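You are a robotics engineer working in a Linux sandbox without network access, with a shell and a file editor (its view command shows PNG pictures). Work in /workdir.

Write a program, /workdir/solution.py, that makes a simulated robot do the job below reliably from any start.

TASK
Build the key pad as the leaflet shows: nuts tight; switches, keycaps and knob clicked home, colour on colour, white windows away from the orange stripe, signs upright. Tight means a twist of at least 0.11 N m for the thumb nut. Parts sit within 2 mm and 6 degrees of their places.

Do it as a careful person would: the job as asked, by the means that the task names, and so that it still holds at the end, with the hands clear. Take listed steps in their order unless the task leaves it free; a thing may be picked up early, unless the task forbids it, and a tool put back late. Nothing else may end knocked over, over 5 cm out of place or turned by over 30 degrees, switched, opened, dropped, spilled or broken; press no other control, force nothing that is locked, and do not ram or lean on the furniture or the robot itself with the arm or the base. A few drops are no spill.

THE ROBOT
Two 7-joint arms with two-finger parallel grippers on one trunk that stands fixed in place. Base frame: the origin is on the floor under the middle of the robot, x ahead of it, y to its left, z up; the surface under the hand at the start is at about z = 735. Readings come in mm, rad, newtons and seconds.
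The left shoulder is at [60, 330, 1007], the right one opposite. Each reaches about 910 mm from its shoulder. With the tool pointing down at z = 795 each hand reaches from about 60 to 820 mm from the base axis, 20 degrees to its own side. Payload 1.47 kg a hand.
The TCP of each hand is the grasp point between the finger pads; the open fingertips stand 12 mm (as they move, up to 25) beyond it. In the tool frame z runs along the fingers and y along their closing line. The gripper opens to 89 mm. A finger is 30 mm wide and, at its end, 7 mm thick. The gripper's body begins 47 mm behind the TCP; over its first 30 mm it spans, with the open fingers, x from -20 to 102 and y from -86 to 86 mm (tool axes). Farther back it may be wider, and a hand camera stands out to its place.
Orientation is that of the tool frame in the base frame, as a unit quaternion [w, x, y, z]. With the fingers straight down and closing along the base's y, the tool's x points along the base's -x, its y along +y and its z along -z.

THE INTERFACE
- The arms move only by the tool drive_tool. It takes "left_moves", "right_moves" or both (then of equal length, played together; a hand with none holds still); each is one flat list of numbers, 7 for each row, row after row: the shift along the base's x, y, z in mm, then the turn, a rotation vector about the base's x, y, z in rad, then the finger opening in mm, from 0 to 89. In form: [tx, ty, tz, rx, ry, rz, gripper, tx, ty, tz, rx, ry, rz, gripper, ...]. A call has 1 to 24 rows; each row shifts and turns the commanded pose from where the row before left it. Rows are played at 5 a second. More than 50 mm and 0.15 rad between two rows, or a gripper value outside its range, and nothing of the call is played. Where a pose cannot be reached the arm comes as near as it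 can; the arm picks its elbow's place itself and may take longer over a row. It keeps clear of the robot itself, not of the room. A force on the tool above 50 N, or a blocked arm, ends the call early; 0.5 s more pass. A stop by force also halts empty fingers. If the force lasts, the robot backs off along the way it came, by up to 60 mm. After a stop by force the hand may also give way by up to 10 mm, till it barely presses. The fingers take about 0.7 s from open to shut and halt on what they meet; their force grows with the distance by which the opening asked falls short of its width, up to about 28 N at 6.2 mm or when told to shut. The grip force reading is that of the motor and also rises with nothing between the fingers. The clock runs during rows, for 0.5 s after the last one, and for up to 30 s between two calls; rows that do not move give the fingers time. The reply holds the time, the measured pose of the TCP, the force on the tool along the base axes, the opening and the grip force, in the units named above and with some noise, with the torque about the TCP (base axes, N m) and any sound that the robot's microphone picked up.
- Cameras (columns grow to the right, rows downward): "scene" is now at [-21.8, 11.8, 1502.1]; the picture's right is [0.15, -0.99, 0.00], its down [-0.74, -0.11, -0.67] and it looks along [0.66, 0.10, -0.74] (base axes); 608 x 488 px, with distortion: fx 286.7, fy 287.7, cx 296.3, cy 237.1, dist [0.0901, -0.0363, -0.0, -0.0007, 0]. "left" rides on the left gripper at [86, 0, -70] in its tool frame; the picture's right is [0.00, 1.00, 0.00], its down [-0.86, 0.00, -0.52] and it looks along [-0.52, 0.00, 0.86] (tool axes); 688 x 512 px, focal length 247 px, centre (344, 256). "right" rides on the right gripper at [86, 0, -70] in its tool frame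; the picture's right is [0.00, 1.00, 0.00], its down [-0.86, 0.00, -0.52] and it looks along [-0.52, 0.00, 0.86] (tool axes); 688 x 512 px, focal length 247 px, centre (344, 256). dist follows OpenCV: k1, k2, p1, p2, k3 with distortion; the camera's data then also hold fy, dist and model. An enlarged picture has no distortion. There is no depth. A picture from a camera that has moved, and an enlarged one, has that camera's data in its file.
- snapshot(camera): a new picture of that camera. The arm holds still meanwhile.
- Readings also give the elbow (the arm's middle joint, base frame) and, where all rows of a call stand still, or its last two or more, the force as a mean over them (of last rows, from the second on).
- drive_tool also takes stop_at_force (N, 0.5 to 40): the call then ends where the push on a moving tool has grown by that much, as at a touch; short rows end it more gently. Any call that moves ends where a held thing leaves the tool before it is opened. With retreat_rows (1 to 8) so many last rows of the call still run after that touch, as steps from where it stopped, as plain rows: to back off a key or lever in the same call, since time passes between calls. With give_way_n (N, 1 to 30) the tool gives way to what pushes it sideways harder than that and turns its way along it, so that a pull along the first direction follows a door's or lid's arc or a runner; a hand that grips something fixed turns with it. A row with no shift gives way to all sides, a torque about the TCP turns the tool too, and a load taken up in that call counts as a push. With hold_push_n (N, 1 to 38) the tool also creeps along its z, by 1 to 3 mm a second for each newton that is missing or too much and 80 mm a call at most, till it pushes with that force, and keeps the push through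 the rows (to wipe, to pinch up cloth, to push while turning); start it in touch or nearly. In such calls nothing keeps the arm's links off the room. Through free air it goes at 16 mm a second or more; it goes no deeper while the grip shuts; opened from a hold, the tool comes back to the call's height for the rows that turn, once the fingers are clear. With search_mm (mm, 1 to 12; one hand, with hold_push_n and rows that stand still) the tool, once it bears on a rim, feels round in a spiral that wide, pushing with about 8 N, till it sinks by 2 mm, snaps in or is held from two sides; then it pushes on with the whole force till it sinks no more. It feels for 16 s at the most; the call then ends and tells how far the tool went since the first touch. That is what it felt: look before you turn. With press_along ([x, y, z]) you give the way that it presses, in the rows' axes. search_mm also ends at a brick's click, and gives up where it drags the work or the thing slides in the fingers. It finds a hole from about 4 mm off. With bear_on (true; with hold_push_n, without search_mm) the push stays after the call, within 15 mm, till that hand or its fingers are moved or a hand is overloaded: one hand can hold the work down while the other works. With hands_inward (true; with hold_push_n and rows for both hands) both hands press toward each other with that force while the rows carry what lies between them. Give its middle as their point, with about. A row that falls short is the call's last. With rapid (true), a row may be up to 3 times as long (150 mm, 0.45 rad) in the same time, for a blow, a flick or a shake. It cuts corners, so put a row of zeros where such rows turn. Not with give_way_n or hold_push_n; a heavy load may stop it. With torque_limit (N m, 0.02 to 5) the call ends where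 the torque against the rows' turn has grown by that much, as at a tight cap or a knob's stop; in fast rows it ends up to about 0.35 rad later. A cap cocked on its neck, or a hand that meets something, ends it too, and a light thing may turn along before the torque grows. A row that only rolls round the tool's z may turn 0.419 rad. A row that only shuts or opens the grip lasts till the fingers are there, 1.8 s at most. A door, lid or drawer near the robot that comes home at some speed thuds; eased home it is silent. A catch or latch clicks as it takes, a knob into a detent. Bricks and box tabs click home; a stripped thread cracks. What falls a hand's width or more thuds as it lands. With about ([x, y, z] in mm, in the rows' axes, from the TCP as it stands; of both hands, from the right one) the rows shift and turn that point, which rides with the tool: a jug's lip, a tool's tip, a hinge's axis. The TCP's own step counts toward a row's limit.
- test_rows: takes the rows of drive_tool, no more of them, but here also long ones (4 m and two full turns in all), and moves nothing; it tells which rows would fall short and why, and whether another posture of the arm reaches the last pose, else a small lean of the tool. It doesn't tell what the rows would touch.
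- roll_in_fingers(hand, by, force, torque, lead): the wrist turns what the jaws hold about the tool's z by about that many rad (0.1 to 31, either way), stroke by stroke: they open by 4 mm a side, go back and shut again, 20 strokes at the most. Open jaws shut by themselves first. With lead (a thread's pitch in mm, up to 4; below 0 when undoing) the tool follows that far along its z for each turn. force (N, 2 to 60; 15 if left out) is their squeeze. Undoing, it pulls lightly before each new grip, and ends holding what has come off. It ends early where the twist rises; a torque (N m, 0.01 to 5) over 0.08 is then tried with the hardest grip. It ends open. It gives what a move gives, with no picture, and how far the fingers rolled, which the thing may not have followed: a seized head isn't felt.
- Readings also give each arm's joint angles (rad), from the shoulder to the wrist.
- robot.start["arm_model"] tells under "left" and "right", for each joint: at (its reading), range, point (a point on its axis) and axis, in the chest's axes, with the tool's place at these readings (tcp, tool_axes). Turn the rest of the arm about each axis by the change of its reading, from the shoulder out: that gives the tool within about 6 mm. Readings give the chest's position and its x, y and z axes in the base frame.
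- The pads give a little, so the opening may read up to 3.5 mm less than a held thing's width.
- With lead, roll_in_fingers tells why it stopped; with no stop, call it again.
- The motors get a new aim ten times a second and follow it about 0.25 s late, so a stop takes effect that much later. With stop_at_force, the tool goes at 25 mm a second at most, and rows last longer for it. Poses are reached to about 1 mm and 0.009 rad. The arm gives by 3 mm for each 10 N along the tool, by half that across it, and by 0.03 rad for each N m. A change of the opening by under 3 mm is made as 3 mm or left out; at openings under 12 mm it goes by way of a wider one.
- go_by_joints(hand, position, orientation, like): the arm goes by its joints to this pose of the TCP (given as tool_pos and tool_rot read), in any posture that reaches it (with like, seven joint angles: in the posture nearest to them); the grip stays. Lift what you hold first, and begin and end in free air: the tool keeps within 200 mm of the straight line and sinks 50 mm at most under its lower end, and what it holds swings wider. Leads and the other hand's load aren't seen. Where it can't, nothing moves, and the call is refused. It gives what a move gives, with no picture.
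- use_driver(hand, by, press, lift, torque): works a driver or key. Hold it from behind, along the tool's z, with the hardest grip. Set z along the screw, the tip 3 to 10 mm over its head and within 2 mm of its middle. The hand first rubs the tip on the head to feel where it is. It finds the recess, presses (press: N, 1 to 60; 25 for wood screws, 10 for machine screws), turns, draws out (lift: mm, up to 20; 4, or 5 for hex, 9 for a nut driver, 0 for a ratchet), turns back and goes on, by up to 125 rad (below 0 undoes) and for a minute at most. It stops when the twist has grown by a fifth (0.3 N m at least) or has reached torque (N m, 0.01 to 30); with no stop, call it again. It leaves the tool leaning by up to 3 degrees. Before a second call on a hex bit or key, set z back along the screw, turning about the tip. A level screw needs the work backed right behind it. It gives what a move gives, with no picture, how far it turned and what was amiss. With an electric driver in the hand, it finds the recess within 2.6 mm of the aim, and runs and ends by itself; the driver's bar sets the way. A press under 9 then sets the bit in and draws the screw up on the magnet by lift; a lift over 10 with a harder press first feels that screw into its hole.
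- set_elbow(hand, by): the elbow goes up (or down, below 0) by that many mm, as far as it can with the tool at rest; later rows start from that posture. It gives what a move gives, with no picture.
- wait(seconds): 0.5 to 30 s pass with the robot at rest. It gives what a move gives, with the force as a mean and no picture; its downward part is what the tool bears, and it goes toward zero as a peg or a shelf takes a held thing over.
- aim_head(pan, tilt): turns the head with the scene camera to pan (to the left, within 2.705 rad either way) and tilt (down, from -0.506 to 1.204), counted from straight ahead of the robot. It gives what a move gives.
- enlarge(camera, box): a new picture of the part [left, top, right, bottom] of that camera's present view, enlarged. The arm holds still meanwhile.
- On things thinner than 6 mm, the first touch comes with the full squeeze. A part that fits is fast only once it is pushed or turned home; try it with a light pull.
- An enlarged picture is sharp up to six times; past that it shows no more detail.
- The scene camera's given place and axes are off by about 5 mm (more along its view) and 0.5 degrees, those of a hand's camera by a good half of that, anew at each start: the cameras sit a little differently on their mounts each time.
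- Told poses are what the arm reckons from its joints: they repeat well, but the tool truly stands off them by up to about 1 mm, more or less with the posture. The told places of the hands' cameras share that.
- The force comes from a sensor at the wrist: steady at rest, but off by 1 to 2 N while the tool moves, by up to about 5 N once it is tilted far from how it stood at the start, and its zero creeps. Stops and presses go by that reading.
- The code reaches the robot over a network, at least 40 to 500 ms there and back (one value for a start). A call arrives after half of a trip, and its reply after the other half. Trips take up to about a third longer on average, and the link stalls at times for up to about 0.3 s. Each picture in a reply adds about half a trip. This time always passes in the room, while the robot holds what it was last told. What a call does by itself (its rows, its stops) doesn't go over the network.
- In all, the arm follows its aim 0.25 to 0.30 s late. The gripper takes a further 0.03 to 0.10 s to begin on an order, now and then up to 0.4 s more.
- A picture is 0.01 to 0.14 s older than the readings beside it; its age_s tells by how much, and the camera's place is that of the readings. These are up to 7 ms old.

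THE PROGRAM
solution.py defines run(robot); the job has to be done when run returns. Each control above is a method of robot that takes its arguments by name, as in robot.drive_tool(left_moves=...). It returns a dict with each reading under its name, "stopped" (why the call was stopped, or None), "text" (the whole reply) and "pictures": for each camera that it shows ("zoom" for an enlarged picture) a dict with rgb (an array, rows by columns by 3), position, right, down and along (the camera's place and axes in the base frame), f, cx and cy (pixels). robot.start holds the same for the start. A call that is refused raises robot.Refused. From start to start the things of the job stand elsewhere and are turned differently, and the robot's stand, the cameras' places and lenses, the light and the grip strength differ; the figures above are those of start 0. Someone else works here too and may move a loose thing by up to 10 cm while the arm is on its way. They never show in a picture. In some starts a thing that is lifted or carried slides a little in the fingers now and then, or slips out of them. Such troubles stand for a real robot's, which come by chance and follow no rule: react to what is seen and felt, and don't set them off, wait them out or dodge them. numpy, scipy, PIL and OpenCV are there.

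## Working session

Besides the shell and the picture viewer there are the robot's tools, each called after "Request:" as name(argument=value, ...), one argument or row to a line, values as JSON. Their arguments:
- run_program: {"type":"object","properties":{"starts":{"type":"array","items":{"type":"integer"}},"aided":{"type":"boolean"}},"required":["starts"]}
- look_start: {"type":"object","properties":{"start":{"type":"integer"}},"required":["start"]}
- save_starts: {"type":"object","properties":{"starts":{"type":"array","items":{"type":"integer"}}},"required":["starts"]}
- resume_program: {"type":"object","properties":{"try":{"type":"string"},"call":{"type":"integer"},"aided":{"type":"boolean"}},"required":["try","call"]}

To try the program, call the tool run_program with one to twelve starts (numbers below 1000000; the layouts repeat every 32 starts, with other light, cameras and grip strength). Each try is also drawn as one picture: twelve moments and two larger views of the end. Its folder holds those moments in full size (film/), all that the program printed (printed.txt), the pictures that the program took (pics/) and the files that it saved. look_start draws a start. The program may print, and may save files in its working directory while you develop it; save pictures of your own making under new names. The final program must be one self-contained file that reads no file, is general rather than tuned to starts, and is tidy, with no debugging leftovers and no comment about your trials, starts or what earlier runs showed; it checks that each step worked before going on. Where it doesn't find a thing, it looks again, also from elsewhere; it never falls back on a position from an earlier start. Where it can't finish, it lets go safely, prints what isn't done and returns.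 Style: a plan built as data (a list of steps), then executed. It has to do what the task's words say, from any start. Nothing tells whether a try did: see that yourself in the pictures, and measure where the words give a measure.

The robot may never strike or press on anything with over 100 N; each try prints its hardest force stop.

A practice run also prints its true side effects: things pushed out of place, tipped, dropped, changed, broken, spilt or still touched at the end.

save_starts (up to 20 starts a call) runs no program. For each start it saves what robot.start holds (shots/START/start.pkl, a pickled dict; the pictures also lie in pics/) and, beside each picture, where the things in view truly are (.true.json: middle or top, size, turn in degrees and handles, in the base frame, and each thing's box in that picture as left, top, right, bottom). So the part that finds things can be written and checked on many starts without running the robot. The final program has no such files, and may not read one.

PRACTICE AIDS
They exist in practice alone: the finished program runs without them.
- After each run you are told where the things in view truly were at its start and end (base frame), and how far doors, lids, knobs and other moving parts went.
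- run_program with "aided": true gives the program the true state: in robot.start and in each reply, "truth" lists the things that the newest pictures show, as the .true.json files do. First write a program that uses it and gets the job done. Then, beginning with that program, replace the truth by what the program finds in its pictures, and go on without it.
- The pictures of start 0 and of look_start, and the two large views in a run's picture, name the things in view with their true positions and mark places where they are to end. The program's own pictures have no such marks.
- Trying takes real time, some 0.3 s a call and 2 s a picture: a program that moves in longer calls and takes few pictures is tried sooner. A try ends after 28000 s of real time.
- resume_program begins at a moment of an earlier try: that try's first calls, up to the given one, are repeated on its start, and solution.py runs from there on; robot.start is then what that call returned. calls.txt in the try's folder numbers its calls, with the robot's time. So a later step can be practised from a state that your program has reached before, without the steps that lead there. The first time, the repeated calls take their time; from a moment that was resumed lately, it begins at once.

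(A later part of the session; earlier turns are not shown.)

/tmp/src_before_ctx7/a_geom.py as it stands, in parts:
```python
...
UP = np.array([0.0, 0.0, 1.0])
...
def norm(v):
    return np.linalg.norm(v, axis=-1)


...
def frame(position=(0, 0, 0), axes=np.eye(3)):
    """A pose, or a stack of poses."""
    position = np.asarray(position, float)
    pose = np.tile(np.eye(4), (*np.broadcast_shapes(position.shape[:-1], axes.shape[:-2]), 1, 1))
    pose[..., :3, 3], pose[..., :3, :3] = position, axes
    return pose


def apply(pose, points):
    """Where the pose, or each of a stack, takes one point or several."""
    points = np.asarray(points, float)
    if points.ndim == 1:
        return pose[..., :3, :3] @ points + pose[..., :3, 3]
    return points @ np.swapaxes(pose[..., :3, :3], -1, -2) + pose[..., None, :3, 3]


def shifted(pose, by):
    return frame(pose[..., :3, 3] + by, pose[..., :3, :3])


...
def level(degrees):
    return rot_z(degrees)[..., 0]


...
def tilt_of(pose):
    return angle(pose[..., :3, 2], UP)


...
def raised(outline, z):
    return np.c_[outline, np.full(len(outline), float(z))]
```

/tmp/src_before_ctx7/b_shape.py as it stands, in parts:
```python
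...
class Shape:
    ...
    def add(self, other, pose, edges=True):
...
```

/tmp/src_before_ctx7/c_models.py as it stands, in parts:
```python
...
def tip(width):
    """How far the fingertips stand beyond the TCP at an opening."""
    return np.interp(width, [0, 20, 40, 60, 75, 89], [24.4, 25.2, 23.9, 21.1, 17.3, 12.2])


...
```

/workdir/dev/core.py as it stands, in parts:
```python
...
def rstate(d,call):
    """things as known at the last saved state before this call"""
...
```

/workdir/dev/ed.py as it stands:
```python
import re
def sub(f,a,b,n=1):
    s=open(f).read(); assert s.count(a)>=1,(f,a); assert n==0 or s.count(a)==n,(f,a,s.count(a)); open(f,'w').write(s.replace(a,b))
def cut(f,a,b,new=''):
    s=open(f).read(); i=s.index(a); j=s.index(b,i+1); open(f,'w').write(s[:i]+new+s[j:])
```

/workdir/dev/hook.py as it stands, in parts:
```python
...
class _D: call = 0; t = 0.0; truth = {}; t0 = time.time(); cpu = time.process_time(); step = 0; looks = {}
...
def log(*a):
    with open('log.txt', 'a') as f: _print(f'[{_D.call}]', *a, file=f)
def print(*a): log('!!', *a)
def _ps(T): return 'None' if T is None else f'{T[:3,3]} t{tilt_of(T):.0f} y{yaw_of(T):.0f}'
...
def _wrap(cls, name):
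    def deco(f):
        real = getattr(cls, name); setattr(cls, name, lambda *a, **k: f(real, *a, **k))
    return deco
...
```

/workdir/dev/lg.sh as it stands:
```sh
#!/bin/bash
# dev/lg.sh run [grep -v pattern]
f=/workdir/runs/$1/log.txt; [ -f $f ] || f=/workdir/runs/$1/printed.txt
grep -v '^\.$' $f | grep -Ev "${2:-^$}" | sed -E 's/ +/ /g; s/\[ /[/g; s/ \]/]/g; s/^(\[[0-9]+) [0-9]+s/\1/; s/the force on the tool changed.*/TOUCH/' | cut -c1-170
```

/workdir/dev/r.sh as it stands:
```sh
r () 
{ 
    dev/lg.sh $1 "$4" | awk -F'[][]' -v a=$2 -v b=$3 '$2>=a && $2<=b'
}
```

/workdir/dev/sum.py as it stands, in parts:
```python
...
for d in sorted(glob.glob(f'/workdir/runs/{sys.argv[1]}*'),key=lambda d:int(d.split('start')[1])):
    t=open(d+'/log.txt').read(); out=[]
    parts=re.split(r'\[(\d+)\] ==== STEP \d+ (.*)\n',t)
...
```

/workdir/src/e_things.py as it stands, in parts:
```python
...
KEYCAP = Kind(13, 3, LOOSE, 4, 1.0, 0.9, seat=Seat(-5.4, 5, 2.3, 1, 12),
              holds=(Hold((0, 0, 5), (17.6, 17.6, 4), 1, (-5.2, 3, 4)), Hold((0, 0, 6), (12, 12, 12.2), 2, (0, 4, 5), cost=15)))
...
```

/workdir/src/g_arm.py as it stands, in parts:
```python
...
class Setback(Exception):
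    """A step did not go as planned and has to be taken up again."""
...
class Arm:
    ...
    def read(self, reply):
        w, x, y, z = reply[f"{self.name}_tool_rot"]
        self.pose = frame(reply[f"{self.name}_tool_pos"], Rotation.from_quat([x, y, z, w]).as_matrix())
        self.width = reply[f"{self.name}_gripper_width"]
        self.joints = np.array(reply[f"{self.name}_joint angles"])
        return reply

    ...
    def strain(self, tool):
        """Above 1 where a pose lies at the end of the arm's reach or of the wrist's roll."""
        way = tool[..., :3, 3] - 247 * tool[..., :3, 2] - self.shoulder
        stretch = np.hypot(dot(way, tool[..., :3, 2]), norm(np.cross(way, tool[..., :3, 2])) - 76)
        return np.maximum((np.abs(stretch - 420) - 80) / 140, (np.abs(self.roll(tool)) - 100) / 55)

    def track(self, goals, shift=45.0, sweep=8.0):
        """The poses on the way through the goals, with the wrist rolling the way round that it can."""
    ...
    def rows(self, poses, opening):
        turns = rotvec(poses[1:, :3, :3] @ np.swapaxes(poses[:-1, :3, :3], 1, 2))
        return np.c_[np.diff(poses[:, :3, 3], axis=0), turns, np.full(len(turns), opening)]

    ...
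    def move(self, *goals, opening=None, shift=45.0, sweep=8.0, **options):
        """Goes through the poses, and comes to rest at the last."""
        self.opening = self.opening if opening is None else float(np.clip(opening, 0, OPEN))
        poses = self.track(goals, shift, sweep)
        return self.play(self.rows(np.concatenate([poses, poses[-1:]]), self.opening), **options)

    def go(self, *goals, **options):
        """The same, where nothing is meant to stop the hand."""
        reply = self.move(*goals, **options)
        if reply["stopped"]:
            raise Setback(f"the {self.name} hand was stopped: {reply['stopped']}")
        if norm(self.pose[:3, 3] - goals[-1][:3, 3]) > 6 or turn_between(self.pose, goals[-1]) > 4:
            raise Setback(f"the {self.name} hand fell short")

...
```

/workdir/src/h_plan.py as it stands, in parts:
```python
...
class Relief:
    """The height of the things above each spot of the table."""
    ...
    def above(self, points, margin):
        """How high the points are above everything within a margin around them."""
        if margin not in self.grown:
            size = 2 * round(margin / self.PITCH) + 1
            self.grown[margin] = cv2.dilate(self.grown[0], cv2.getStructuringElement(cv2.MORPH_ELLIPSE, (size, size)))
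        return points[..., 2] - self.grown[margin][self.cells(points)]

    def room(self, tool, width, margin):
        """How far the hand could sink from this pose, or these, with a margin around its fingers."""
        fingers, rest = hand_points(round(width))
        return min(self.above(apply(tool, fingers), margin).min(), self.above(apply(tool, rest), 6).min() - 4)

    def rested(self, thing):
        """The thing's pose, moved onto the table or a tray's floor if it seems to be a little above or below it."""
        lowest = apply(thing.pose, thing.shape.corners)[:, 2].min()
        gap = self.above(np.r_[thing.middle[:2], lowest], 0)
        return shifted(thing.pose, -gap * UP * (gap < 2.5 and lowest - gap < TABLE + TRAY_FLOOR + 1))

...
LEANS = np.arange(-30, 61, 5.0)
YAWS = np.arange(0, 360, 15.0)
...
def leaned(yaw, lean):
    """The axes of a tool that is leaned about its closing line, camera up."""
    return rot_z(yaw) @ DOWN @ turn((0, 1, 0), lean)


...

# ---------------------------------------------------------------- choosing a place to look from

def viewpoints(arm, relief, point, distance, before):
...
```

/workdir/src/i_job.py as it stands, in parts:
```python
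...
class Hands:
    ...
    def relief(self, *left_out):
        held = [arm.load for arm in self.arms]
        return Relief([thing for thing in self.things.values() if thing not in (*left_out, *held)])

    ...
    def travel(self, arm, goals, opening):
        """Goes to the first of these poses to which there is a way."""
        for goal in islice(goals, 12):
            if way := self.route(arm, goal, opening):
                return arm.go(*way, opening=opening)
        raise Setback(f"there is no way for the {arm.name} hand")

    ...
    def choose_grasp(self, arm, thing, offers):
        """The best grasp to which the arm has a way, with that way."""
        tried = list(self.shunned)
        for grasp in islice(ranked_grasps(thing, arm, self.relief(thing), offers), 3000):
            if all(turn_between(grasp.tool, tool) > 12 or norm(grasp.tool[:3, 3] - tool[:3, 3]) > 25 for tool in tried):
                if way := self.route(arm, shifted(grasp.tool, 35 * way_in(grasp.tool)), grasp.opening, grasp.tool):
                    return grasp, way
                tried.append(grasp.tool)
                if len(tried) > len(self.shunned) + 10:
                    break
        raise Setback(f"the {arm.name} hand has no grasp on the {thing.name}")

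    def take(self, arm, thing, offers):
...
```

```bash
cd /workdir && cat > /tmp/e3.py <<'EOF'
exec(open('/workdir/dev/ed.py').read())
J,H='src/i_job.py','src/h_plan.py'
sub(H,'''# ---------------------------------------------------------------- choosing a place to look from
''','''def drags(thing, arm, relief):
    """For dragging a part toward open ground: the stroke, and poses in which the shut fingers just touch its top."""
    corners, strokes, own = apply(thing.pose, thing.shape.corners), 20 * level(YAWS), Relief([thing])
    paths = raised(corners[:, :2], corners[:, 2].min() + 3) + np.multiply.outer([0.3, 0.6, 1], strokes)[:, :, None]
    free = sum((relief.above(paths, margin) > 0).mean((0, 2)) for margin in (0, 6, 12))
    stroke = strokes[np.argmax(free - norm(thing.middle + strokes - arm.shoulder) / 200)]
    tools = np.concatenate([frame(thing.middle + 30 * UP, leaned(YAWS, lean)) @ frame((13 * np.sign(lean), 0, -tip(0)))
                            for lean in sorted(LEANS, key=abs)])
    tools = (shifted(tool, -own.room(tool, 0, 0) * UP) for tool in tools)
    return stroke, (tool for tool in tools if arm.strain(path := shifted(tool, np.outer(np.linspace(0, 1, 6), stroke))).max() < 0.95
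                    and relief.room(path, 0, 2) > 1.5)


# ---------------------------------------------------------------- choosing a place to look from
''')
sub(J,'''        raise Setback(f"the {arm.name} hand has no grasp on the {thing.name}")
''','''        self.coax(arm, thing)
        raise Setback(f"the {arm.name} hand had no grasp on the {thing.name}")

    def coax(self, arm, thing):
        """Drags a part that is hemmed in a little way, with the shut fingers on its top."""
        stroke, tools = drags(thing, arm, self.relief(thing))
        self.travel(arm, (shifted(tool, 30 * UP) for tool in tools), 0)
        arm.go(shifted(arm.pose, -28 * UP), shift=5, stop_at_force=8)
        arm.move(*[arm.pose] * 6, shifted(arm.pose, stroke), shift=2, hold_push_n=5, press_along=[0, 0, -1])
        arm.move(shifted(arm.pose, 35 * UP), shift=12)
''')
EOF
python /tmp/e3.py; cat > /tmp/x2.py <<'EOF'
_D.coaxed = set()
@_wrap(Hands, 'coax')
def _(real, s, arm, thing):
    log('  nudge', thing.name, _ps(thing.pose), drags(thing, arm, s.relief(thing))[0]); real(s, arm, thing)
@_wrap(Hands, 'choose_grasp')
def _(real, s, arm, thing, offers):
    if thing.name.startswith('purple') and thing not in _D.coaxed and (tilt_of(thing.pose) > 20 or thing.kind is KEYCAP):
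        _D.coaxed.add(thing); s.coax(arm, thing); raise Setback('test drag')
    return real(s, arm, thing, offers)
EOF
SKIP="" EXTRA=/tmp/x2.py dev/mk.sh 99;  OMP_NUM_THREADS=1 python - <<'EOF'
exec(open('dev/core.py').read())
a=Arm(FakeRobot,'left'); a.pose=a.rest
T=rstate('019_start1',700)
for n in('purple switch','pink switch','red switch','purple keycap','knob'):
    t=T[n]; R=Relief([x for x in T.values() if x is not t]); t.pose=R.rested(t); t0=time.time()
    s,tools=drags(t,a,R); k=next(tools,None)
    print(n,s,t.middle,k is not None and (apply(k,[0,0,tip(0)]),k[:3,2]),f'{time.time()-t0:.1f}')
a.pose=k; print(a.rows(a.track([a.pose]*6+[shifted(a.pose,s)],2),0).round(2)[[0,5,6,-1]])
EOF
```

```text
purple switch [14.14 14.14  0.  ] [742.74 438.48 742.14] (array([742.74, 438.48, 749.88]), array([ 0.,  0., -1.])) 1.2
pink switch [-14.14  14.14   0.  ] [506.59 554.31 742.3 ] (array([506.59, 554.31, 750.1 ]), array([ 0.,  0., -1.])) 1.1
red switch [-19.32   5.18   0.  ] [460.14 240.66 743.02] (array([460.14, 240.66, 750.6 ]), array([ 0.,  0., -1.])) 1.1
purple keycap [-17.32  10.     0.  ] [508.82 -83.3  741.5 ] (array([508.82, -83.3 , 747.88]), array([ 0.,  0., -1.])) 1.1
knob [-14.14  14.14   0.  ] [648.35 -58.32 748.16] (array([648.35, -58.32, 757.92]), array([ 0.,  0., -1.])) 1.1
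[[ 0.    0.    0.    0.    0.    0.    0.  ]
 [ 0.    0.    0.    0.    0.    0.    0.  ]
 [-1.41  1.41  0.    0.    0.    0.    0.  ]
 [-1.41  1.41  0.    0.    0.    0.    0.  ]]
```

```bash
cd /workdir; df -h /workdir | tail -1; du -sh runs | tail -1
```

```text
/dev/vda        252G  3.1G   79G   4% /
1.6G	runs
```

Request:
run_program(
  starts=[1,5,8,7,9,10,11,12,13,14,15,35],
  aided=true,
)

```text
start 1: the program did not end by itself; ended at 30 s after 35 calls; force stops 0; side effects: none; picture: runs/021_start1/film.png
truly, at the start (base frame, mm): key pad base middle [601.0, 208.0, 752.0], turned -86.0 degrees; circuit board middle [672.0, 497.0, 761.0], turned 94.0 degrees; switch plate middle [712.0, -20.0, 753.0], turned -86.0 degrees; thumb nut middle [641.0, 40.0, 745.0], turned -86.0 degrees; thumb nut middle [644.0, -9.0, 745.0], turned -86.0 degrees; red key switch middle [505.0, 381.0, 749.0], turned -128.0 degrees; red keycap middle [601.0, -52.0, 745.0], turned -14.0 degrees; orange key switch middle [604.0, 489.0, 747.0], turned 18.0 degrees; orange keycap middle [514.0, -122.0, 741.0], turned -19.0 degrees; yellow key switch middle [545.0, 530.0, 748.0], turned -7.0 degrees; yellow keycap middle [530.0, 13.0, 745.0], turned 93.0 degrees; green key switch middle [599.0, 527.0, 748.0], turned -101.0 degrees; green keycap middle [556.0, -83.0, 745.0], turned 32.0 degrees; blue key switch middle [499.0, 498.0, 747.0], turned -3.0 degrees; blue keycap middle [596.0, 42.0, 745.0], turned -86.0 degrees; purple key switch middle [743.0, 440.0, 742.0], turned 143.0 degrees
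truly, at the end (base frame, mm): key pad base middle [601.0, 208.0, 752.0], turned -86.0 degrees; circuit board middle [672.0, 497.0, 761.0], turned 94.0 degrees; switch plate middle [712.0, -20.0, 753.0], turned -86.0 degrees; thumb nut middle [641.0, 40.0, 745.0], turned -86.0 degrees; thumb nut middle [644.0, -9.0, 745.0], turned -86.0 degrees; red key switch middle [505.0, 381.0, 749.0], turned -128.0 degrees; red keycap middle [601.0, -52.0, 745.0], turned -14.0 degrees; orange key switch middle [604.0, 489.0, 747.0], turned 18.0 degrees; orange keycap middle [514.0, -122.0, 741.0], turned -19.0 degrees; yellow key switch middle [545.0, 530.0, 748.0], turned -7.0 degrees; yellow keycap middle [530.0, 13.0, 745.0], turned 93.0 degrees; green key switch middle [599.0, 527.0, 748.0], turned -101.0 degrees; green keycap middle [556.0, -83.0, 745.0], turned 32.0 degrees; blue key switch middle [499.0, 498.0, 747.0], turned -3.0 degrees; blue keycap middle [596.0, 42.0, 745.0], turned -86.0 degrees; purple keycap middle [511.0, -82.0, 741.0], turned -10.0 degrees

start 5: the simulator could not run this start; take another

start 8: the program ran to its end; ended at 2590 s after 1255 calls; force stops 0; side effects: none; picture: runs/021_start8/film.png
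truly, at the start (base frame, mm): key pad base middle [631.0, 138.0, 752.0], turned -95.0 degrees; circuit board middle [755.0, 463.0, 758.0], turned 127.0 degrees; switch plate middle [709.0, -105.0, 753.0], turned -95.0 degrees; thumb nut middle [710.0, 11.0, 741.0], turned 171.0 degrees; thumb nut middle [643.0, -84.0, 745.0], turned -95.0 degrees; red key switch middle [577.0, 290.0, 749.0], turned -38.0 degrees; red keycap middle [599.0, -72.0, 745.0], turned -95.0 degrees; orange key switch middle [771.0, 353.0, 746.0], turned 161.0 degrees; orange keycap middle [538.0, -152.0, 745.0], turned 161.0 degrees; yellow key switch middle [640.0, 393.0, 754.0], turned -95.0 degrees; yellow keycap middle [537.0, -14.0, 745.0], turned -89.0 degrees; green key switch middle [743.0, 347.0, 748.0], turned -28.0 degrees; green keycap middle [577.0, -151.0, 745.0], turned 124.0 degrees; blue key switch middle [613.0, 505.0, 743.0], turned 41.0 degrees; blue keycap middle [603.0, -27.0, 745.0], turned -95.0 degrees; purple key switch middle [633.0, 313.0, 754.0], turned -95.0 degrees
truly, at the end (base frame, mm): key pad base middle [401.0, -3.0, 752.0], turned -90.0 degrees; circuit board middle [401.0, -4.0, 766.0], turned -90.0 degrees; switch plate middle [402.0, -4.0, 759.0], turned -90.0 degrees; thumb nut middle [401.0, -77.0, 767.0], turned 163.0 degrees; thumb nut middle [402.0, 71.0, 767.0], turned -93.0 degrees; red key switch middle [418.0, 42.0, 763.0], turned -90.0 degrees; red keycap middle [599.0, -72.0, 745.0], turned -95.0 degrees; orange key switch middle [418.0, 23.0, 763.0], turned -90.0 degrees; orange keycap middle [538.0, -152.0, 745.0], turned 161.0 degrees; yellow key switch middle [418.0, 4.0, 763.0], turned -90.0 degrees; yellow keycap middle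 [418.0, 4.0, 774.0], turned -91.0 degrees; green key switch middle [418.0, -15.0, 763.0], turned -90.0 degrees; green keycap middle [418.0, -15.0, 773.0], turned -89.0 degrees; blue key switch middle [386.0, 33.0, 763.0], turned -90.0 degrees; blue keycap middle [603.0, -27.0, 745.0], turned -95.0 degrees; purple key switch middle [386.0, 14.0, 763.0], turned -90.0 degrees
end at 2590s step 13 cpu 650 real 6485

start 7: the program ran to its end; ended at 2854 s after 1303 calls; force stops 0; side effects: none; picture: runs/021_start7/film.png
truly, at the start (base frame, mm): key pad base middle [694.0, 143.0, 752.0], turned -99.0 degrees; circuit board middle [815.0, 363.0, 762.0], turned -99.0 degrees; switch plate middle [753.0, -104.0, 753.0], turned -99.0 degrees; thumb nut middle [708.0, -15.0, 745.0], turned 178.0 degrees; thumb nut middle [689.0, -79.0, 745.0], turned -99.0 degrees; red key switch middle [615.0, 339.0, 742.0], turned 61.0 degrees; red keycap middle [639.0, -52.0, 745.0], turned -2.0 degrees; orange key switch middle [757.0, 383.0, 748.0], turned -140.0 degrees; orange keycap middle [585.0, -142.0, 745.0], turned -132.0 degrees; yellow key switch middle [640.0, 465.0, 742.0], turned -88.0 degrees; yellow keycap middle [604.0, -34.0, 745.0], turned -99.0 degrees; green key switch middle [762.0, 426.0, 748.0], turned -79.0 degrees; green keycap middle [543.0, -113.0, 741.0], turned -89.0 degrees; blue key switch middle [658.0, 537.0, 743.0], turned -68.0 degrees; blue keycap middle [638.0, -1.0, 745.0], turned 33.0 degrees; purple key switch middle [727.0, 464.0, 749.0], turned -49.0 degrees
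truly, at the end (base frame, mm): key pad base middle [422.0, -3.0, 752.0], turned -90.0 degrees; circuit board middle [423.0, -4.0, 766.0], turned -90.0 degrees; switch plate middle [422.0, -4.0, 759.0], turned -90.0 degrees; thumb nut middle [422.0, -77.0, 767.0], turned 166.0 degrees; thumb nut middle [423.0, 71.0, 767.0], turned -96.0 degrees; red key switch middle [438.0, 42.0, 763.0], turned -90.0 degrees; red keycap middle [438.0, 42.0, 773.0], turned -90.0 degrees; orange key switch middle [438.0, 23.0, 763.0], turned -90.0 degrees; orange keycap middle [438.0, 23.0, 773.0], turned -90.0 degrees; yellow key switch middle [438.0, 4.0, 763.0], turned -90.0 degrees; yellow keycap middle [438.0, 4.0, 773.0], turned -92.0 degrees; green key switch middle [438.0, -15.0, 763.0], turned -90.0 degrees; green keycap middle [438.0, -15.0, 773.0], turned -91.0 degrees; blue key switch middle [406.0, 33.0, 763.0], turned -91.0 degrees; blue keycap middle [406.0, 33.0, 773.0], turned -91.0 degrees; purple key switch middle [406.0, 14.0, 763.0], turned -90.0 degrees
end at 2854s step 19 cpu 525 real 6924

start 9: the program ran to its end; ended at 2722 s after 1382 calls; force stops 0; side effects: none; picture: runs/021_start9/film.png
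truly, at the start (base frame, mm): key pad base middle [592.0, 129.0, 752.0], turned -86.0 degrees; circuit board middle [660.0, 371.0, 762.0], turned -86.0 degrees; switch plate middle [706.0, -98.0, 753.0], turned -86.0 degrees; thumb nut middle [650.0, -23.0, 745.0], turned 175.0 degrees; thumb nut middle [647.0, -120.0, 745.0], turned 74.0 degrees; red key switch middle [601.0, 413.0, 748.0], turned 144.0 degrees; red keycap middle [593.0, -83.0, 745.0], turned -86.0 degrees; orange key switch middle [492.0, 369.0, 747.0], turned 67.0 degrees; orange keycap middle [552.0, -155.0, 745.0], turned -86.0 degrees; yellow key switch middle [542.0, 485.0, 742.0], turned 9.0 degrees; yellow keycap middle [546.0, -64.0, 745.0], turned -86.0 degrees; green key switch middle [456.0, 215.0, 743.0], turned -37.0 degrees; green keycap middle [597.0, -129.0, 745.0], turned -86.0 degrees; blue key switch middle [463.0, 338.0, 742.0], turned -79.0 degrees; blue keycap middle [645.0, -192.0, 745.0], turned 92.0 degrees; purple key switch middle [460.0, 398.0, 742.0], turned 88.0 degrees
truly, at the end (base frame, mm): key pad base middle [401.0, -3.0, 752.0], turned -91.0 degrees; circuit board middle [401.0, -3.0, 766.0], turned -91.0 degrees; switch plate middle [401.0, -3.0, 759.0], turned -91.0 degrees; thumb nut middle [402.0, 71.0, 767.0], turned -177.0 degrees; thumb nut middle [400.0, -77.0, 767.0], turned 68.0 degrees; red key switch middle [418.0, 43.0, 763.0], turned -92.0 degrees; red keycap middle [418.0, 43.0, 773.0], turned -91.0 degrees; orange key switch middle [418.0, 24.0, 763.0], turned -91.0 degrees; orange keycap middle [418.0, 24.0, 773.0], turned -89.0 degrees; yellow key switch middle [418.0, 5.0, 763.0], turned -91.0 degrees; yellow keycap middle [418.0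, 5.0, 773.0], turned -91.0 degrees; green key switch middle [417.0, -14.0, 763.0], turned -91.0 degrees; green keycap middle [417.0, -14.0, 773.0], turned -90.0 degrees; blue key switch middle [386.0, 34.0, 763.0], turned -90.0 degrees; blue keycap middle [386.0, 34.0, 773.0], turned -92.0 degrees; purple key switch middle [386.0, 15.0, 763.0], turned -91.0 degrees
end at 2722s step 19 cpu 546 real 7198

start 10: the simulator could not run this start; take another

start 11: the program ran to its end; ended at 2402 s after 1097 calls; force stops 0; side effects: none; picture: runs/021_start11/film.png
truly, at the start (base frame, mm): key pad base middle [631.0, 118.0, 752.0], turned -94.0 degrees; circuit board middle [733.0, 347.0, 762.0], turned -94.0 degrees; switch plate middle [710.0, -124.0, 753.0], turned -94.0 degrees; thumb nut middle [648.0, -54.0, 745.0], turned -94.0 degrees; thumb nut middle [644.0, -211.0, 745.0], turned 64.0 degrees; red key switch middle [679.0, 402.0, 748.0], turned -108.0 degrees; red keycap middle [615.0, -104.0, 745.0], turned -168.0 degrees; orange key switch middle [634.0, 457.0, 756.0], turned -121.0 degrees; orange keycap middle [496.0, -192.0, 741.0], turned 23.0 degrees; yellow key switch middle [612.0, 470.0, 742.0], turned -174.0 degrees; yellow keycap middle [660.0, -89.0, 745.0], turned -111.0 degrees; green key switch middle [515.0, 424.0, 742.0], turned 56.0 degrees; green keycap middle [597.0, -138.0, 745.0], turned -94.0 degrees; blue key switch middle [683.0, 363.0, 748.0], turned 100.0 degrees; blue keycap middle [555.0, -32.0, 745.0], turned -172.0 degrees; purple key switch middle [682.0, 440.0, 748.0], turned -133.0 degrees
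truly, at the end (base frame, mm): key pad base middle [420.0, -5.0, 752.0], turned -90.0 degrees; circuit board middle [420.0, -6.0, 766.0], turned -90.0 degrees; switch plate middle [420.0, -6.0, 759.0], turned -90.0 degrees; thumb nut middle [420.0, 69.0, 767.0], turned -65.0 degrees; thumb nut middle [420.0, -79.0, 767.0], turned 64.0 degrees; red key switch middle [436.0, 40.0, 763.0], turned -90.0 degrees; red keycap middle [436.0, 40.0, 773.0], turned -92.0 degrees; orange key switch middle [436.0, 21.0, 763.0], turned -90.0 degrees; orange keycap middle [436.0, 21.0, 773.0], turned -91.0 degrees; yellow key switch middle [436.0, 2.0, 763.0], turned -90.0 degrees; yellow keycap middle [436.0, 2.0, 773.0], turned -91.0 degrees; green key switch middle [436.0, -17.0, 763.0], turned -90.0 degrees; green keycap middle [436.0, -17.0, 773.0], turned -93.0 degrees; blue key switch middle [404.0, 31.0, 763.0], turned -91.0 degrees; blue keycap middle [404.0, 31.0, 773.0], turned -91.0 degrees; purple key switch middle [404.0, 12.0, 763.0], turned -91.0 degrees
end at 2402s step 19 cpu 497 real 6152

start 12: the program did not end by itself; ended at 28 s after 35 calls; force stops 0; side effects: none; picture: runs/021_start12/film.png
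truly, at the start (base frame, mm): key pad base middle [633.0, 143.0, 752.0], turned -94.0 degrees; circuit board middle [735.0, 372.0, 762.0], turned -94.0 degrees; switch plate middle [712.0, -98.0, 753.0], turned -94.0 degrees; thumb nut middle [593.0, 3.0, 745.0], turned 45.0 degrees; thumb nut middle [639.0, -49.0, 745.0], turned 42.0 degrees; red key switch middle [636.0, 359.0, 754.0], turned -94.0 degrees; red keycap middle [548.0, -94.0, 745.0], turned -24.0 degrees; orange key switch middle [572.0, 417.0, 747.0], turned -3.0 degrees; orange keycap middle [551.0, -132.0, 745.0], turned -94.0 degrees; yellow key switch middle [592.0, 512.0, 742.0], turned 174.0 degrees; yellow keycap middle [558.0, -41.0, 745.0], turned -94.0 degrees; green keycap middle [593.0, -97.0, 745.0], turned 6.0 degrees; blue key switch middle [679.0, 444.0, 748.0], turned -68.0 degrees; blue keycap middle [622.0, -181.0, 745.0], turned 21.0 degrees; purple key switch middle [746.0, 491.0, 742.0], turned -126.0 degrees; purple keycap middle [543.0, -170.0, 745.0], turned -13.0 degrees
truly, at the end (base frame, mm): key pad base middle [633.0, 143.0, 752.0], turned -94.0 degrees; circuit board middle [735.0, 372.0, 762.0], turned -94.0 degrees; switch plate middle [712.0, -98.0, 753.0], turned -94.0 degrees; thumb nut middle [593.0, 3.0, 745.0], turned 45.0 degrees; thumb nut middle [639.0, -49.0, 745.0], turned 42.0 degrees; red key switch middle [636.0, 359.0, 754.0], turned -94.0 degrees; red keycap middle [548.0, -94.0, 745.0], turned -24.0 degrees; orange key switch middle [572.0, 417.0, 747.0], turned -3.0 degrees; orange keycap middle [551.0, -132.0, 745.0], turned -94.0 degrees; yellow key switch middle [592.0, 512.0, 742.0], turned 174.0 degrees; yellow keycap middle [558.0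, -41.0, 745.0], turned -94.0 degrees; green keycap middle [593.0, -97.0, 745.0], turned 6.0 degrees; blue key switch middle [679.0, 444.0, 748.0], turned -68.0 degrees; blue keycap middle [622.0, -181.0, 745.0], turned 21.0 degrees; purple key switch middle [746.0, 491.0, 742.0], turned -126.0 degrees; purple keycap middle [543.0, -170.0, 745.0], turned -13.0 degrees

start 13: the program ran to its end; ended at 2939 s after 1388 calls; force stops 0; side effects: none; picture: runs/021_start13/film.png
truly, at the start (base frame, mm): key pad base middle [628.0, 121.0, 752.0], turned -91.0 degrees; circuit board middle [715.0, 355.0, 762.0], turned -91.0 degrees; switch plate middle [722.0, -115.0, 753.0], turned -91.0 degrees; thumb nut middle [665.0, -33.0, 745.0], turned -61.0 degrees; thumb nut middle [647.0, -88.0, 745.0], turned -64.0 degrees; red key switch middle [497.0, 421.0, 742.0], turned 70.0 degrees; red keycap middle [557.0, -81.0, 745.0], turned -14.0 degrees; orange key switch middle [630.0, 353.0, 755.0], turned 70.0 degrees; orange keycap middle [563.0, -159.0, 745.0], turned -91.0 degrees; yellow key switch middle [756.0, 416.0, 746.0], turned 81.0 degrees; yellow keycap middle [549.0, -24.0, 745.0], turned 23.0 degrees; green key switch middle [524.0, 469.0, 742.0], turned 22.0 degrees; green keycap middle [610.0, -137.0, 745.0], turned -91.0 degrees; blue key switch middle [654.0, 430.0, 746.0], turned -111.0 degrees; blue keycap middle [611.0, -45.0, 745.0], turned -91.0 degrees; purple key switch middle [654.0, 401.0, 748.0], turned -92.0 degrees
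truly, at the end (base frame, mm): key pad base middle [420.0, -5.0, 752.0], turned -90.0 degrees; circuit board middle [421.0, -5.0, 766.0], turned -90.0 degrees; switch plate middle [421.0, -6.0, 759.0], turned -90.0 degrees; thumb nut middle [420.0, 69.0, 767.0], turned -65.0 degrees; thumb nut middle [420.0, -79.0, 767.0], turned -82.0 degrees; red key switch middle [437.0, 40.0, 763.0], turned -90.0 degrees; red keycap middle [557.0, -81.0, 745.0], turned -14.0 degrees; orange key switch middle [437.0, 21.0, 763.0], turned -90.0 degrees; orange keycap middle [563.0, -159.0, 745.0], turned -91.0 degrees; yellow key switch middle [437.0, 2.0, 763.0], turned -90.0 degrees; yellow keycap middle [437.0, 2.0, 774.0], turned -89.0 degrees; green key switch middle [437.0, -17.0, 763.0], turned -90.0 degrees; green keycap middle [437.0, -17.0, 773.0], turned -91.0 degrees; blue key switch middle [405.0, 31.0, 763.0], turned -90.0 degrees; blue keycap middle [611.0, -44.0, 745.0], turned -91.0 degrees; purple key switch middle [405.0, 12.0, 763.0], turned -90.0 degrees
end at 2939s step 13 cpu 670 real 7201

start 14: the program ran to its end; ended at 3533 s after 1597 calls; force stops 0; side effects: none; picture: runs/021_start14/film.png
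truly, at the start (base frame, mm): key pad base middle [580.0, 59.0, 752.0], turned -92.0 degrees; circuit board middle [672.0, 292.0, 762.0], turned -92.0 degrees; switch plate middle [669.0, -179.0, 753.0], turned -92.0 degrees; thumb nut middle [605.0, -112.0, 745.0], turned -92.0 degrees; thumb nut middle [568.0, -111.0, 745.0], turned 18.0 degrees; red key switch middle [764.0, 320.0, 742.0], turned -112.0 degrees; red keycap middle [518.0, -140.0, 745.0], turned 40.0 degrees; orange key switch middle [506.0, 378.0, 748.0], turned -86.0 degrees; orange keycap middle [502.0, -212.0, 745.0], turned 73.0 degrees; yellow key switch middle [607.0, 279.0, 748.0], turned 98.0 degrees; yellow keycap middle [470.0, -92.0, 741.0], turned -85.0 degrees; green key switch middle [605.0, 376.0, 748.0], turned -37.0 degrees; green keycap middle [462.0, -223.0, 741.0], turned 127.0 degrees; blue key switch middle [502.0, 236.0, 747.0], turned 12.0 degrees; blue keycap middle [532.0, -85.0, 745.0], turned 107.0 degrees; purple key switch middle [479.0, 244.0, 742.0], turned -160.0 degrees
truly, at the end (base frame, mm): key pad base middle [422.0, 26.0, 752.0], turned -89.0 degrees; circuit board middle [423.0, 26.0, 766.0], turned -89.0 degrees; switch plate middle [423.0, 26.0, 759.0], turned -89.0 degrees; thumb nut middle [421.0, 100.0, 767.0], turned -85.0 degrees; thumb nut middle [423.0, -48.0, 767.0], turned 10.0 degrees; red keycap middle [438.0, 72.0, 773.0], turned -89.0 degrees; orange key switch middle [438.0, 53.0, 763.0], turned -89.0 degrees; orange keycap middle [438.0, 53.0, 773.0], turned -91.0 degrees; yellow key switch middle [438.0, 34.0, 763.0], turned -88.0 degrees; yellow keycap middle [438.0, 34.0, 773.0], turned -89.0 degrees; green key switch middle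 [439.0, 15.0, 763.0], turned -90.0 degrees; green keycap middle [439.0, 15.0, 773.0], turned -90.0 degrees; blue key switch middle [406.0, 62.0, 763.0], turned -88.0 degrees; blue keycap middle [406.0, 62.0, 773.0], turned -90.0 degrees; purple key switch middle [406.0, 43.0, 763.0], turned -88.0 degrees; purple keycap middle [406.0, 43.0, 773.0], turned -90.0 degrees
end at 3533s step 19 cpu 572 real 8597

start 15: the program ran to its end; ended at 2353 s after 1119 calls; force stops 0; side effects: none; picture: runs/021_start15/film.png
truly, at the start (base frame, mm): key pad base middle [644.0, 138.0, 752.0], turned -81.0 degrees; circuit board middle [710.0, 468.0, 758.0], turned 151.0 degrees; switch plate middle [775.0, -80.0, 753.0], turned -81.0 degrees; thumb nut middle [699.0, -26.0, 745.0], turned -81.0 degrees; thumb nut middle [718.0, -81.0, 745.0], turned 50.0 degrees; red key switch middle [744.0, 348.0, 748.0], turned -92.0 degrees; red keycap middle [660.0, -74.0, 745.0], turned -81.0 degrees; orange key switch middle [704.0, 351.0, 748.0], turned -125.0 degrees; orange keycap middle [625.0, -149.0, 745.0], turned -81.0 degrees; yellow key switch middle [535.0, 300.0, 747.0], turned -166.0 degrees; yellow keycap middle [605.0, -21.0, 745.0], turned 56.0 degrees; green key switch middle [520.0, 408.0, 748.0], turned -140.0 degrees; green keycap middle [687.0, -117.0, 745.0], turned -81.0 degrees; blue key switch middle [572.0, 459.0, 748.0], turned -158.0 degrees; blue keycap middle [654.0, -29.0, 745.0], turned -81.0 degrees; purple key switch middle [538.0, 454.0, 747.0], turned 90.0 degrees
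truly, at the end (base frame, mm): key pad base middle [420.0, -7.0, 752.0], turned -90.0 degrees; circuit board middle [420.0, -6.0, 766.0], turned -90.0 degrees; switch plate middle [420.0, -7.0, 759.0], turned -90.0 degrees; thumb nut middle [420.0, -81.0, 767.0], turned -99.0 degrees; thumb nut middle [420.0, 67.0, 767.0], turned 54.0 degrees; red key switch middle [436.0, 39.0, 763.0], turned -90.0 degrees; red keycap middle [436.0, 39.0, 773.0], turned -90.0 degrees; orange key switch middle [436.0, 20.0, 763.0], turned -91.0 degrees; orange keycap middle [436.0, 20.0, 773.0], turned -90.0 degrees; yellow key switch middle [436.0, 1.0, 763.0], turned -90.0 degrees; yellow keycap middle [436.0, 1.0, 773.0], turned -89.0 degrees; green key switch middle [436.0, -18.0, 763.0], turned -91.0 degrees; green keycap middle [436.0, -18.0, 773.0], turned -93.0 degrees; blue key switch middle [404.0, 30.0, 763.0], turned -90.0 degrees; blue keycap middle [404.0, 30.0, 773.0], turned -90.0 degrees; purple key switch middle [404.0, 11.0, 763.0], turned -90.0 degrees
end at 2352s step 19 cpu 506 real 6076

start 35: the program ran to its end; ended at 2900 s after 1453 calls; force stops 0; side effects: none; picture: runs/021_start35/film.png
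truly, at the start (base frame, mm): key pad base middle [615.0, 252.0, 752.0], turned -88.0 degrees; circuit board middle [693.0, 490.0, 762.0], turned -88.0 degrees; switch plate middle [718.0, 19.0, 753.0], turned -88.0 degrees; thumb nut middle [649.0, 83.0, 745.0], turned -88.0 degrees; thumb nut middle [563.0, 93.0, 745.0], turned -8.0 degrees; red key switch middle [527.0, 463.0, 747.0], turned -170.0 degrees; red keycap middle [606.0, 39.0, 745.0], turned -88.0 degrees; orange key switch middle [582.0, 575.0, 747.0], turned 28.0 degrees; orange keycap middle [508.0, 14.0, 741.0], turned 17.0 degrees; yellow key switch middle [528.0, 401.0, 747.0], turned 16.0 degrees; yellow keycap middle [559.0, 61.0, 745.0], turned -88.0 degrees; green key switch middle [739.0, 543.0, 746.0], turned -127.0 degrees; green keycap middle [545.0, -25.0, 745.0], turned 94.0 degrees; blue key switch middle [491.0, 569.0, 742.0], turned 12.0 degrees; blue keycap middle [600.0, 98.0, 745.0], turned -57.0 degrees; purple key switch middle [597.0, 426.0, 754.0], turned -88.0 degrees
truly, at the end (base frame, mm): key pad base middle [399.0, -56.0, 752.0], turned -90.0 degrees; circuit board middle [399.0, -57.0, 766.0], turned -90.0 degrees; switch plate middle [399.0, -57.0, 759.0], turned -90.0 degrees; thumb nut middle [398.0, 18.0, 767.0], turned -120.0 degrees; thumb nut middle [399.0, -130.0, 767.0], turned -81.0 degrees; red key switch middle [414.0, -11.0, 763.0], turned -90.0 degrees; red keycap middle [414.0, -11.0, 773.0], turned -88.0 degrees; orange key switch middle [415.0, -30.0, 763.0], turned -90.0 degrees; orange keycap middle [415.0, -30.0, 773.0], turned -89.0 degrees; yellow key switch middle [415.0, -49.0, 763.0], turned -90.0 degrees; yellow keycap middle [415.0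, -49.0, 773.0], turned -90.0 degrees; green key switch middle [415.0, -68.0, 763.0], turned -90.0 degrees; green keycap middle [415.0, -68.0, 773.0], turned -89.0 degrees; blue key switch middle [383.0, -21.0, 763.0], turned -89.0 degrees; blue keycap middle [383.0, -21.0, 773.0], turned -88.0 degrees; purple key switch middle [383.0, -40.0, 763.0], turned -90.0 degrees
end at 2900s step 19 cpu 607 real 7370
```

```bash
cd /workdir; free -m | head -2; ls runs/021_start1 runs/021_start5 2>&1 | tr '\n' ' '; tail -n 5 runs/021_start1/printed.txt runs/021_start12/printed.txt; dmesg 2>/dev/null | grep -i -E "oom|killed" | tail -5 | cut -c1-200; sed -i "s#^    t=open(d+'/log.txt').read(); out=\[\]#    if not glob.glob(d+'/log.txt'): continue\n    t=open(d+'/log.txt').read(); out=[]#" dev/sum.py; python dev/sum.py 021
```

```text
               total        used        free      shared  buff/cache   available
Mem:            3984         380        3519          13         326        3603
runs/021_start1: calls.txt film film.png log.txt ov pics printed.txt solution.py state  runs/021_start5: log.txt ov pics printed.txt solution.py state ==> runs/021_start1/printed.txt <==

==> runs/021_start12/printed.txt <==
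start1 0 FAIL ba:
start5 0 FAIL ba:
start7 1299 DONE ba:gt bo:g!tg!tgBgB pl:gB len:gBrrrrrrrrrrrrrT rin:gBrrrrrrrrrrrrrrT grs:gB<12> yes:gtgfgB<12> ors:gB<12> res:gtgfgB<12> pis:gtgB<12> pus:N!gtgB<12> bls:gfgtgB<12> grk:gB<24> yek:gB<12> ork:gB<12> rek:gB<24> pik:gB<12> puk:N!gB<24> blk:gB<24> kn:gB<12>
start8 1251 FAIL ba:gt bo:gBgB pl:gB len:gBrrrrrrrrrrrrrT rin:gBrrrrrrrrrrrrrT grs:gB<12> yes:gB<12> ors:gtgtgB<12> res:gfgB<12> pis:g!gB<12> pus:gB<12> bls:gtgtgfgB<12> grk:gB<24> yek:g!!S!S!S!S!SN!N!N!S!S!S!S!
start9 1378 DONE ba:gt bo:gB pl:gB len:gBrrrrr!rrrrrrrrT rin:gBrrrrrrrrrrrrrT grs:gtgtgB<12> yes:gtgfgB<12> ors:gfgB<12> res:gfgB<12> pis:gB<12> pus:N!gB<12> bls:gtgB<12> grk:gB<24> yek:g!tg!tgB<36> ork:gB<24> rek:gB<-><24> pik:gB<24> puk:N!g!tgB<36> blk:gB<24> kn:gB<24>
start10 0 FAIL ba:
start11 1093 DONE ba:gt bo:gB pl:gB len:gBrrrrrrrrrrrrrT rin:gBrrrrrrrrrrrrrT grs:gtgB<12> yes:N!N!N!SgtgB<12> ors:gB<12> res:gB<12> pis:gB<12> pus:gB<12> bls:gB<12> grk:gB<24> yek:gB<24> ork:gB<24> rek:gB<24> pik:gB<24> puk:N!gB<12> blk:gB<24> kn:gB<24>
start12 0 FAIL ba:
start13 1384 FAIL ba:gt bo:gBgB pl:gB len:gBrrrrrrrrrrrrrT rin:gBrrrrrrrrrrrrrT grs:gtgB<12><-><-> yes:gtgfgB<12> ors:gtgB<12> res:gtgfg!tgB<12> pis:gB<12> pus:gB<12> bls:gtgfgB<12> grk:gB<24> yek:g!g!g!S!S!S!S!S!S!S!S!S!S!
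start14 1593 DONE ba:g!gt bo:gB pl:g!tg!tgBg!tSgB len:gBrrrrrrrrrrrrrT rin:gBrrrrrrrrrrrrrT grs:gB<12> yes:gB<12> ors:gfgB<12> res:gtgfgB<12> pis:gfgfgB<12> pus:N!gtgfgB<12> bls:gtgB<12> grk:gB<24> yek:gtg!tgB<24> ork:gB<12> rek:gB<24> pik:gB<24> puk:N!gB<24> blk:gB<24> kn:gB<36>
start15 1115 DONE ba:gt bo:gB pl:gB len:gBrrrrrrrrrrrrrT rin:gBrrrrrrrrrrrrrT grs:gB<12> yes:gB<12> ors:gB<12> res:g!gtgfgB<12> pis:gfgB<12> pus:N!gB<12> bls:gB<12> grk:gB<24> yek:gB<12> ork:gB<24> rek:g!SgB<12> pik:gB<12> puk:N!gB<12> blk:gB<12> kn:gB<12>
start35 1449 DONE ba:gt bo:gB pl:gB len:gBrrrrrrrrrrrrrT rin:gBrrrrrrrrrrrrrT grs:gtgtgB<12> yes:gfgB<12> ors:gtgfgB<12> res:gfgB<12> pis:gtgfgfgB<12> pus:g!!SN!SN!N!N!Sg!gB<12> bls:gtgfgB<12> grk:gB<24> yek:gB<24> ork:gB<24> rek:gB<24> pik:gB<24> puk:N!gB<24> blk:gB<24> kn:gB<36>
```

```bash
cd /workdir; . dev/r.sh; grep -n "STEP 13" runs/021_start8/log.txt runs/021_start13/log.txt; awk '/STEP 13/{f=1} f' runs/021_start8/log.txt | grep -v "state" | head -32 | sed -E 's/ +/ /g' | cut -c1-170
```

```text
runs/021_start8/log.txt:370:[876] ==== STEP 13 yellow keycap
runs/021_start13/log.txt:435:[964] ==== STEP 13 yellow keycap
[876] ==== STEP 13 yellow keycap
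[882] locate yellow keycap r s1.91 known [536.2 -13.8 740.1] t2 y-89 moved [-0.6 -0.4 -0.6] | err [-0.7 0. 1.2] true t0 y-89.0
[883] grasp worth 76 w18+10 lean 0 rel 2 at [-0.1 0. 34.5] strain 0.42 roll -123 way 1
[885] hover e0.65 shift [0.8 0.1 0.3]
[890] in hand w13.3 s1.42/1.43 known [-0.9 0. 2.1] [ 0.6 2.1 -0.5]
[893] in hand w13.3 s1.22/1.25 turn? [ 0.9 -0. -0.2] [ 0.9 1. -0.7]
[893] refit base e[0.73, 0.73] [ 1. 0.3 -0.2] dyaw 0.1 z 734.7
[895] in hand w13.3 s1.40/1.40 known [ 1. -0. -0.3] [ 0.5 1.5 -0.9]
[895] refit base e[0.72, 0.73] [-0.1 0. -0.2] dyaw -0.1 z 734.5
[895] lined up [-0.1 0.3 6.6] rise 0.0
[896] drive {'stop_at_force': 5} [418.8, 5.6, 805.6] F [0.0, -0.3, 2.5] w 7.5 the held thing left the tool; t
[896] !! yellow keycap: the yellow keycap has slipped out
[905] refit base e[0.74, 0.74] [ 0.1 -0.2 0.2] dyaw -0.0 z 734.7
[905] locate yellow keycap r s0.38 TURN? [381.7 9.8 767.1] t141 y-16 moved [-32.8 3.4 13.2] OFFSET [ 1.3 -23.4 1.8] | err [ 0.5 2.1 -24.7] true t0 y-91.0
[905] !! yellow keycap: the yellow keycap is not where it was
[939] survey; missing []
[947] refit base e[0.67, 0.68] [-0.9 -0.3 -0.8] dyaw -0.4 z 735.1
[947] locate yellow keycap r s-0.12 TURN? [416.8 -53.8 744. ] t11 y121 moved [39.6 16.6 -6.3] | err [-41.1 -74.2 -19.3] true t0 y-91.0
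[947] !! yellow keycap: the yellow keycap is not where it was
[981] survey; missing ['yellow keycap']
[981] !! yellow keycap: it was not found, or the base was not
[1015] survey; missing ['yellow keycap']
[1015] !! yellow keycap: it was not found, or the base was not
[1049] survey; missing ['yellow keycap']
[1049] !! yellow keycap: it was not found, or the base was not
[1083] survey; missing []
[1089] refit base e[0.6, 0.68] [-1.4 0.3 -1.3] dyaw -0.3 z 734.7
[1089] locate knob r s1.00 known [428. 28. 747.5] t82 y66 moved [40.4 37.6 -1.9] 
[1089] nudge knob [428. 28. 747.5] t82 y66 [ 17.3 -10. 0. ]
[1089] !! yellow keycap: there is no way for the right hand
[1097] refit base e[0.74, 0.74] [ 0.1 -0.1 -0.3] dyaw 0.0 z 734.4
[1097] locate knob r s0.94 known [428.2 24. 744.6] t63 y44 moved [ 1.1 -3.8 -0.1] 
```

```bash
cd /workdir && awk '/STEP 13/{f=1} f' runs/021_start13/log.txt | grep -Ev "state|refit" | head -40 | sed -E 's/ +/ /g' | cut -c1-170
```

```text
[964] ==== STEP 13 yellow keycap
[970] locate yellow keycap r s1.93 known [547.9 -23.1 739. ] t0 y23 moved [-1.2 -0.2 -2.1] | err [-1.1 0.9 0.1] true t0 y23.0
[971] grasp worth 76 w18+10 lean 0 rel 0 at [-0. -0. 34.8] strain 0.01 roll -9 way 1
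[973] hover e0.68 shift [-0.1 -0.5 0.7]
[977] !! yellow keycap: the fingers did not close on the yellow keycap
[986] locate yellow keycap r s1.89 known [547.6 -23.5 739.9] t2 y24 moved [-0.2 -0.6 1.1] | err [-1.3 0.3 1. ] true t0 y23.0
[987] grasp worth 66 w18+13 lean 1 rel 1 at [ 7.1 -0. 34.9] strain -0.05 roll 3 way 1
[989] hover e0.71 shift [ 0.4 0.1 -0. ]
[993] !! yellow keycap: the fingers did not close on the yellow keycap
[1004] locate yellow keycap l s1.93 known [548.1 -23.4 739.5] t1 y29 moved [0.5 0.4 0.5] | err [ 0.2 -0.3 0.6] true t0 y29.0
[1005] grasp worth 76 w18+10 lean 0 rel 1 at [ 0.1 0. 34.7] strain 0.27 roll -115 way 1
[1007] hover e0.61 shift [-0.1 -0. 0.3]
[1012] in hand w13.2 s1.38/1.41 known [-1.1 0.1 2. ] [ 0.2 -2. -0.1]
[1016] in hand w13.2 s0.87/0.86 known [ 0.3 -0. 0.1] [-0. 1.9 -0.3]
[1018] in hand w13.2 s0.17/0.17 known PRIOR [0. 0. 0.] [0. 0. 0.]
[1018] lined up [-0.3 0.2 7.3] rise 0.0
[1019] drive {'stop_at_force': 5} [437.1, 2.4, 807.3] F [-0.7, -1.3, 0.2] w 13.2 the force on the tool changed by
[1021] in hand w13.2 s0.05/0.26 known PRIOR [0. 0. 0.] [0. 0. 0.]
[1023] in hand w13.2 s0.25/0.27 turn? PRIOR [0. 0. 0.] [0. 0. 0.]
[1025] in hand w13.2 s0.22/0.24 turn? PRIOR [0. 0. 0.] [0. 0. 0.]
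[1025] lined up [0.4 0.5 6.5] rise 0.0
[1026] drive {'stop_at_force': 5} [437.2, 1.4, 807.8] F [-0.6, -1.3, -0.5] w 13.2 the force on the tool changed by
[1028] in hand w13.2 s0.30/0.29 turn? PRIOR [0. 0. 0.] [0. 0. 0.]
[1030] in hand w13.2 s0.33/0.34 turn? PRIOR [0. 0. 0.] [0. 0. 0.]
[1030] lined up [-0.8 -0.4 7.2] rise 0.0
[1031] drive {'stop_at_force': 5} [436.2, 2.1, 808.8] F [-0.3, -1.5, -0.8] w 6.4 the held thing left the tool; th
[1031] !! yellow keycap: the yellow keycap has slipped out
[1066] survey; missing ['yellow keycap']
[1066] !! yellow keycap: it was not found, or the base was not
[1100] survey; missing ['yellow keycap']
[1100] !! yellow keycap: it was not found, or the base was not
[1136] survey; missing ['yellow keycap']
[1136] !! yellow keycap: it was not found, or the base was not
[1170] survey; missing []
[1178] locate yellow keycap l s0.02 TURN? [427.5 -81.6 747.4] t79 y-180 moved [42.4 -7.8 1.1] | err [-47.5 -77.9 -27.4] true t0 y-89.0
[1178] !! yellow keycap: the yellow keycap is not where it was
[1214] survey; missing ['yellow keycap']
[1214] !! yellow keycap: it was not found, or the base was not
[1248] survey; missing ['yellow keycap']
[1248] !! yellow keycap: it was not found, or the base was not
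```

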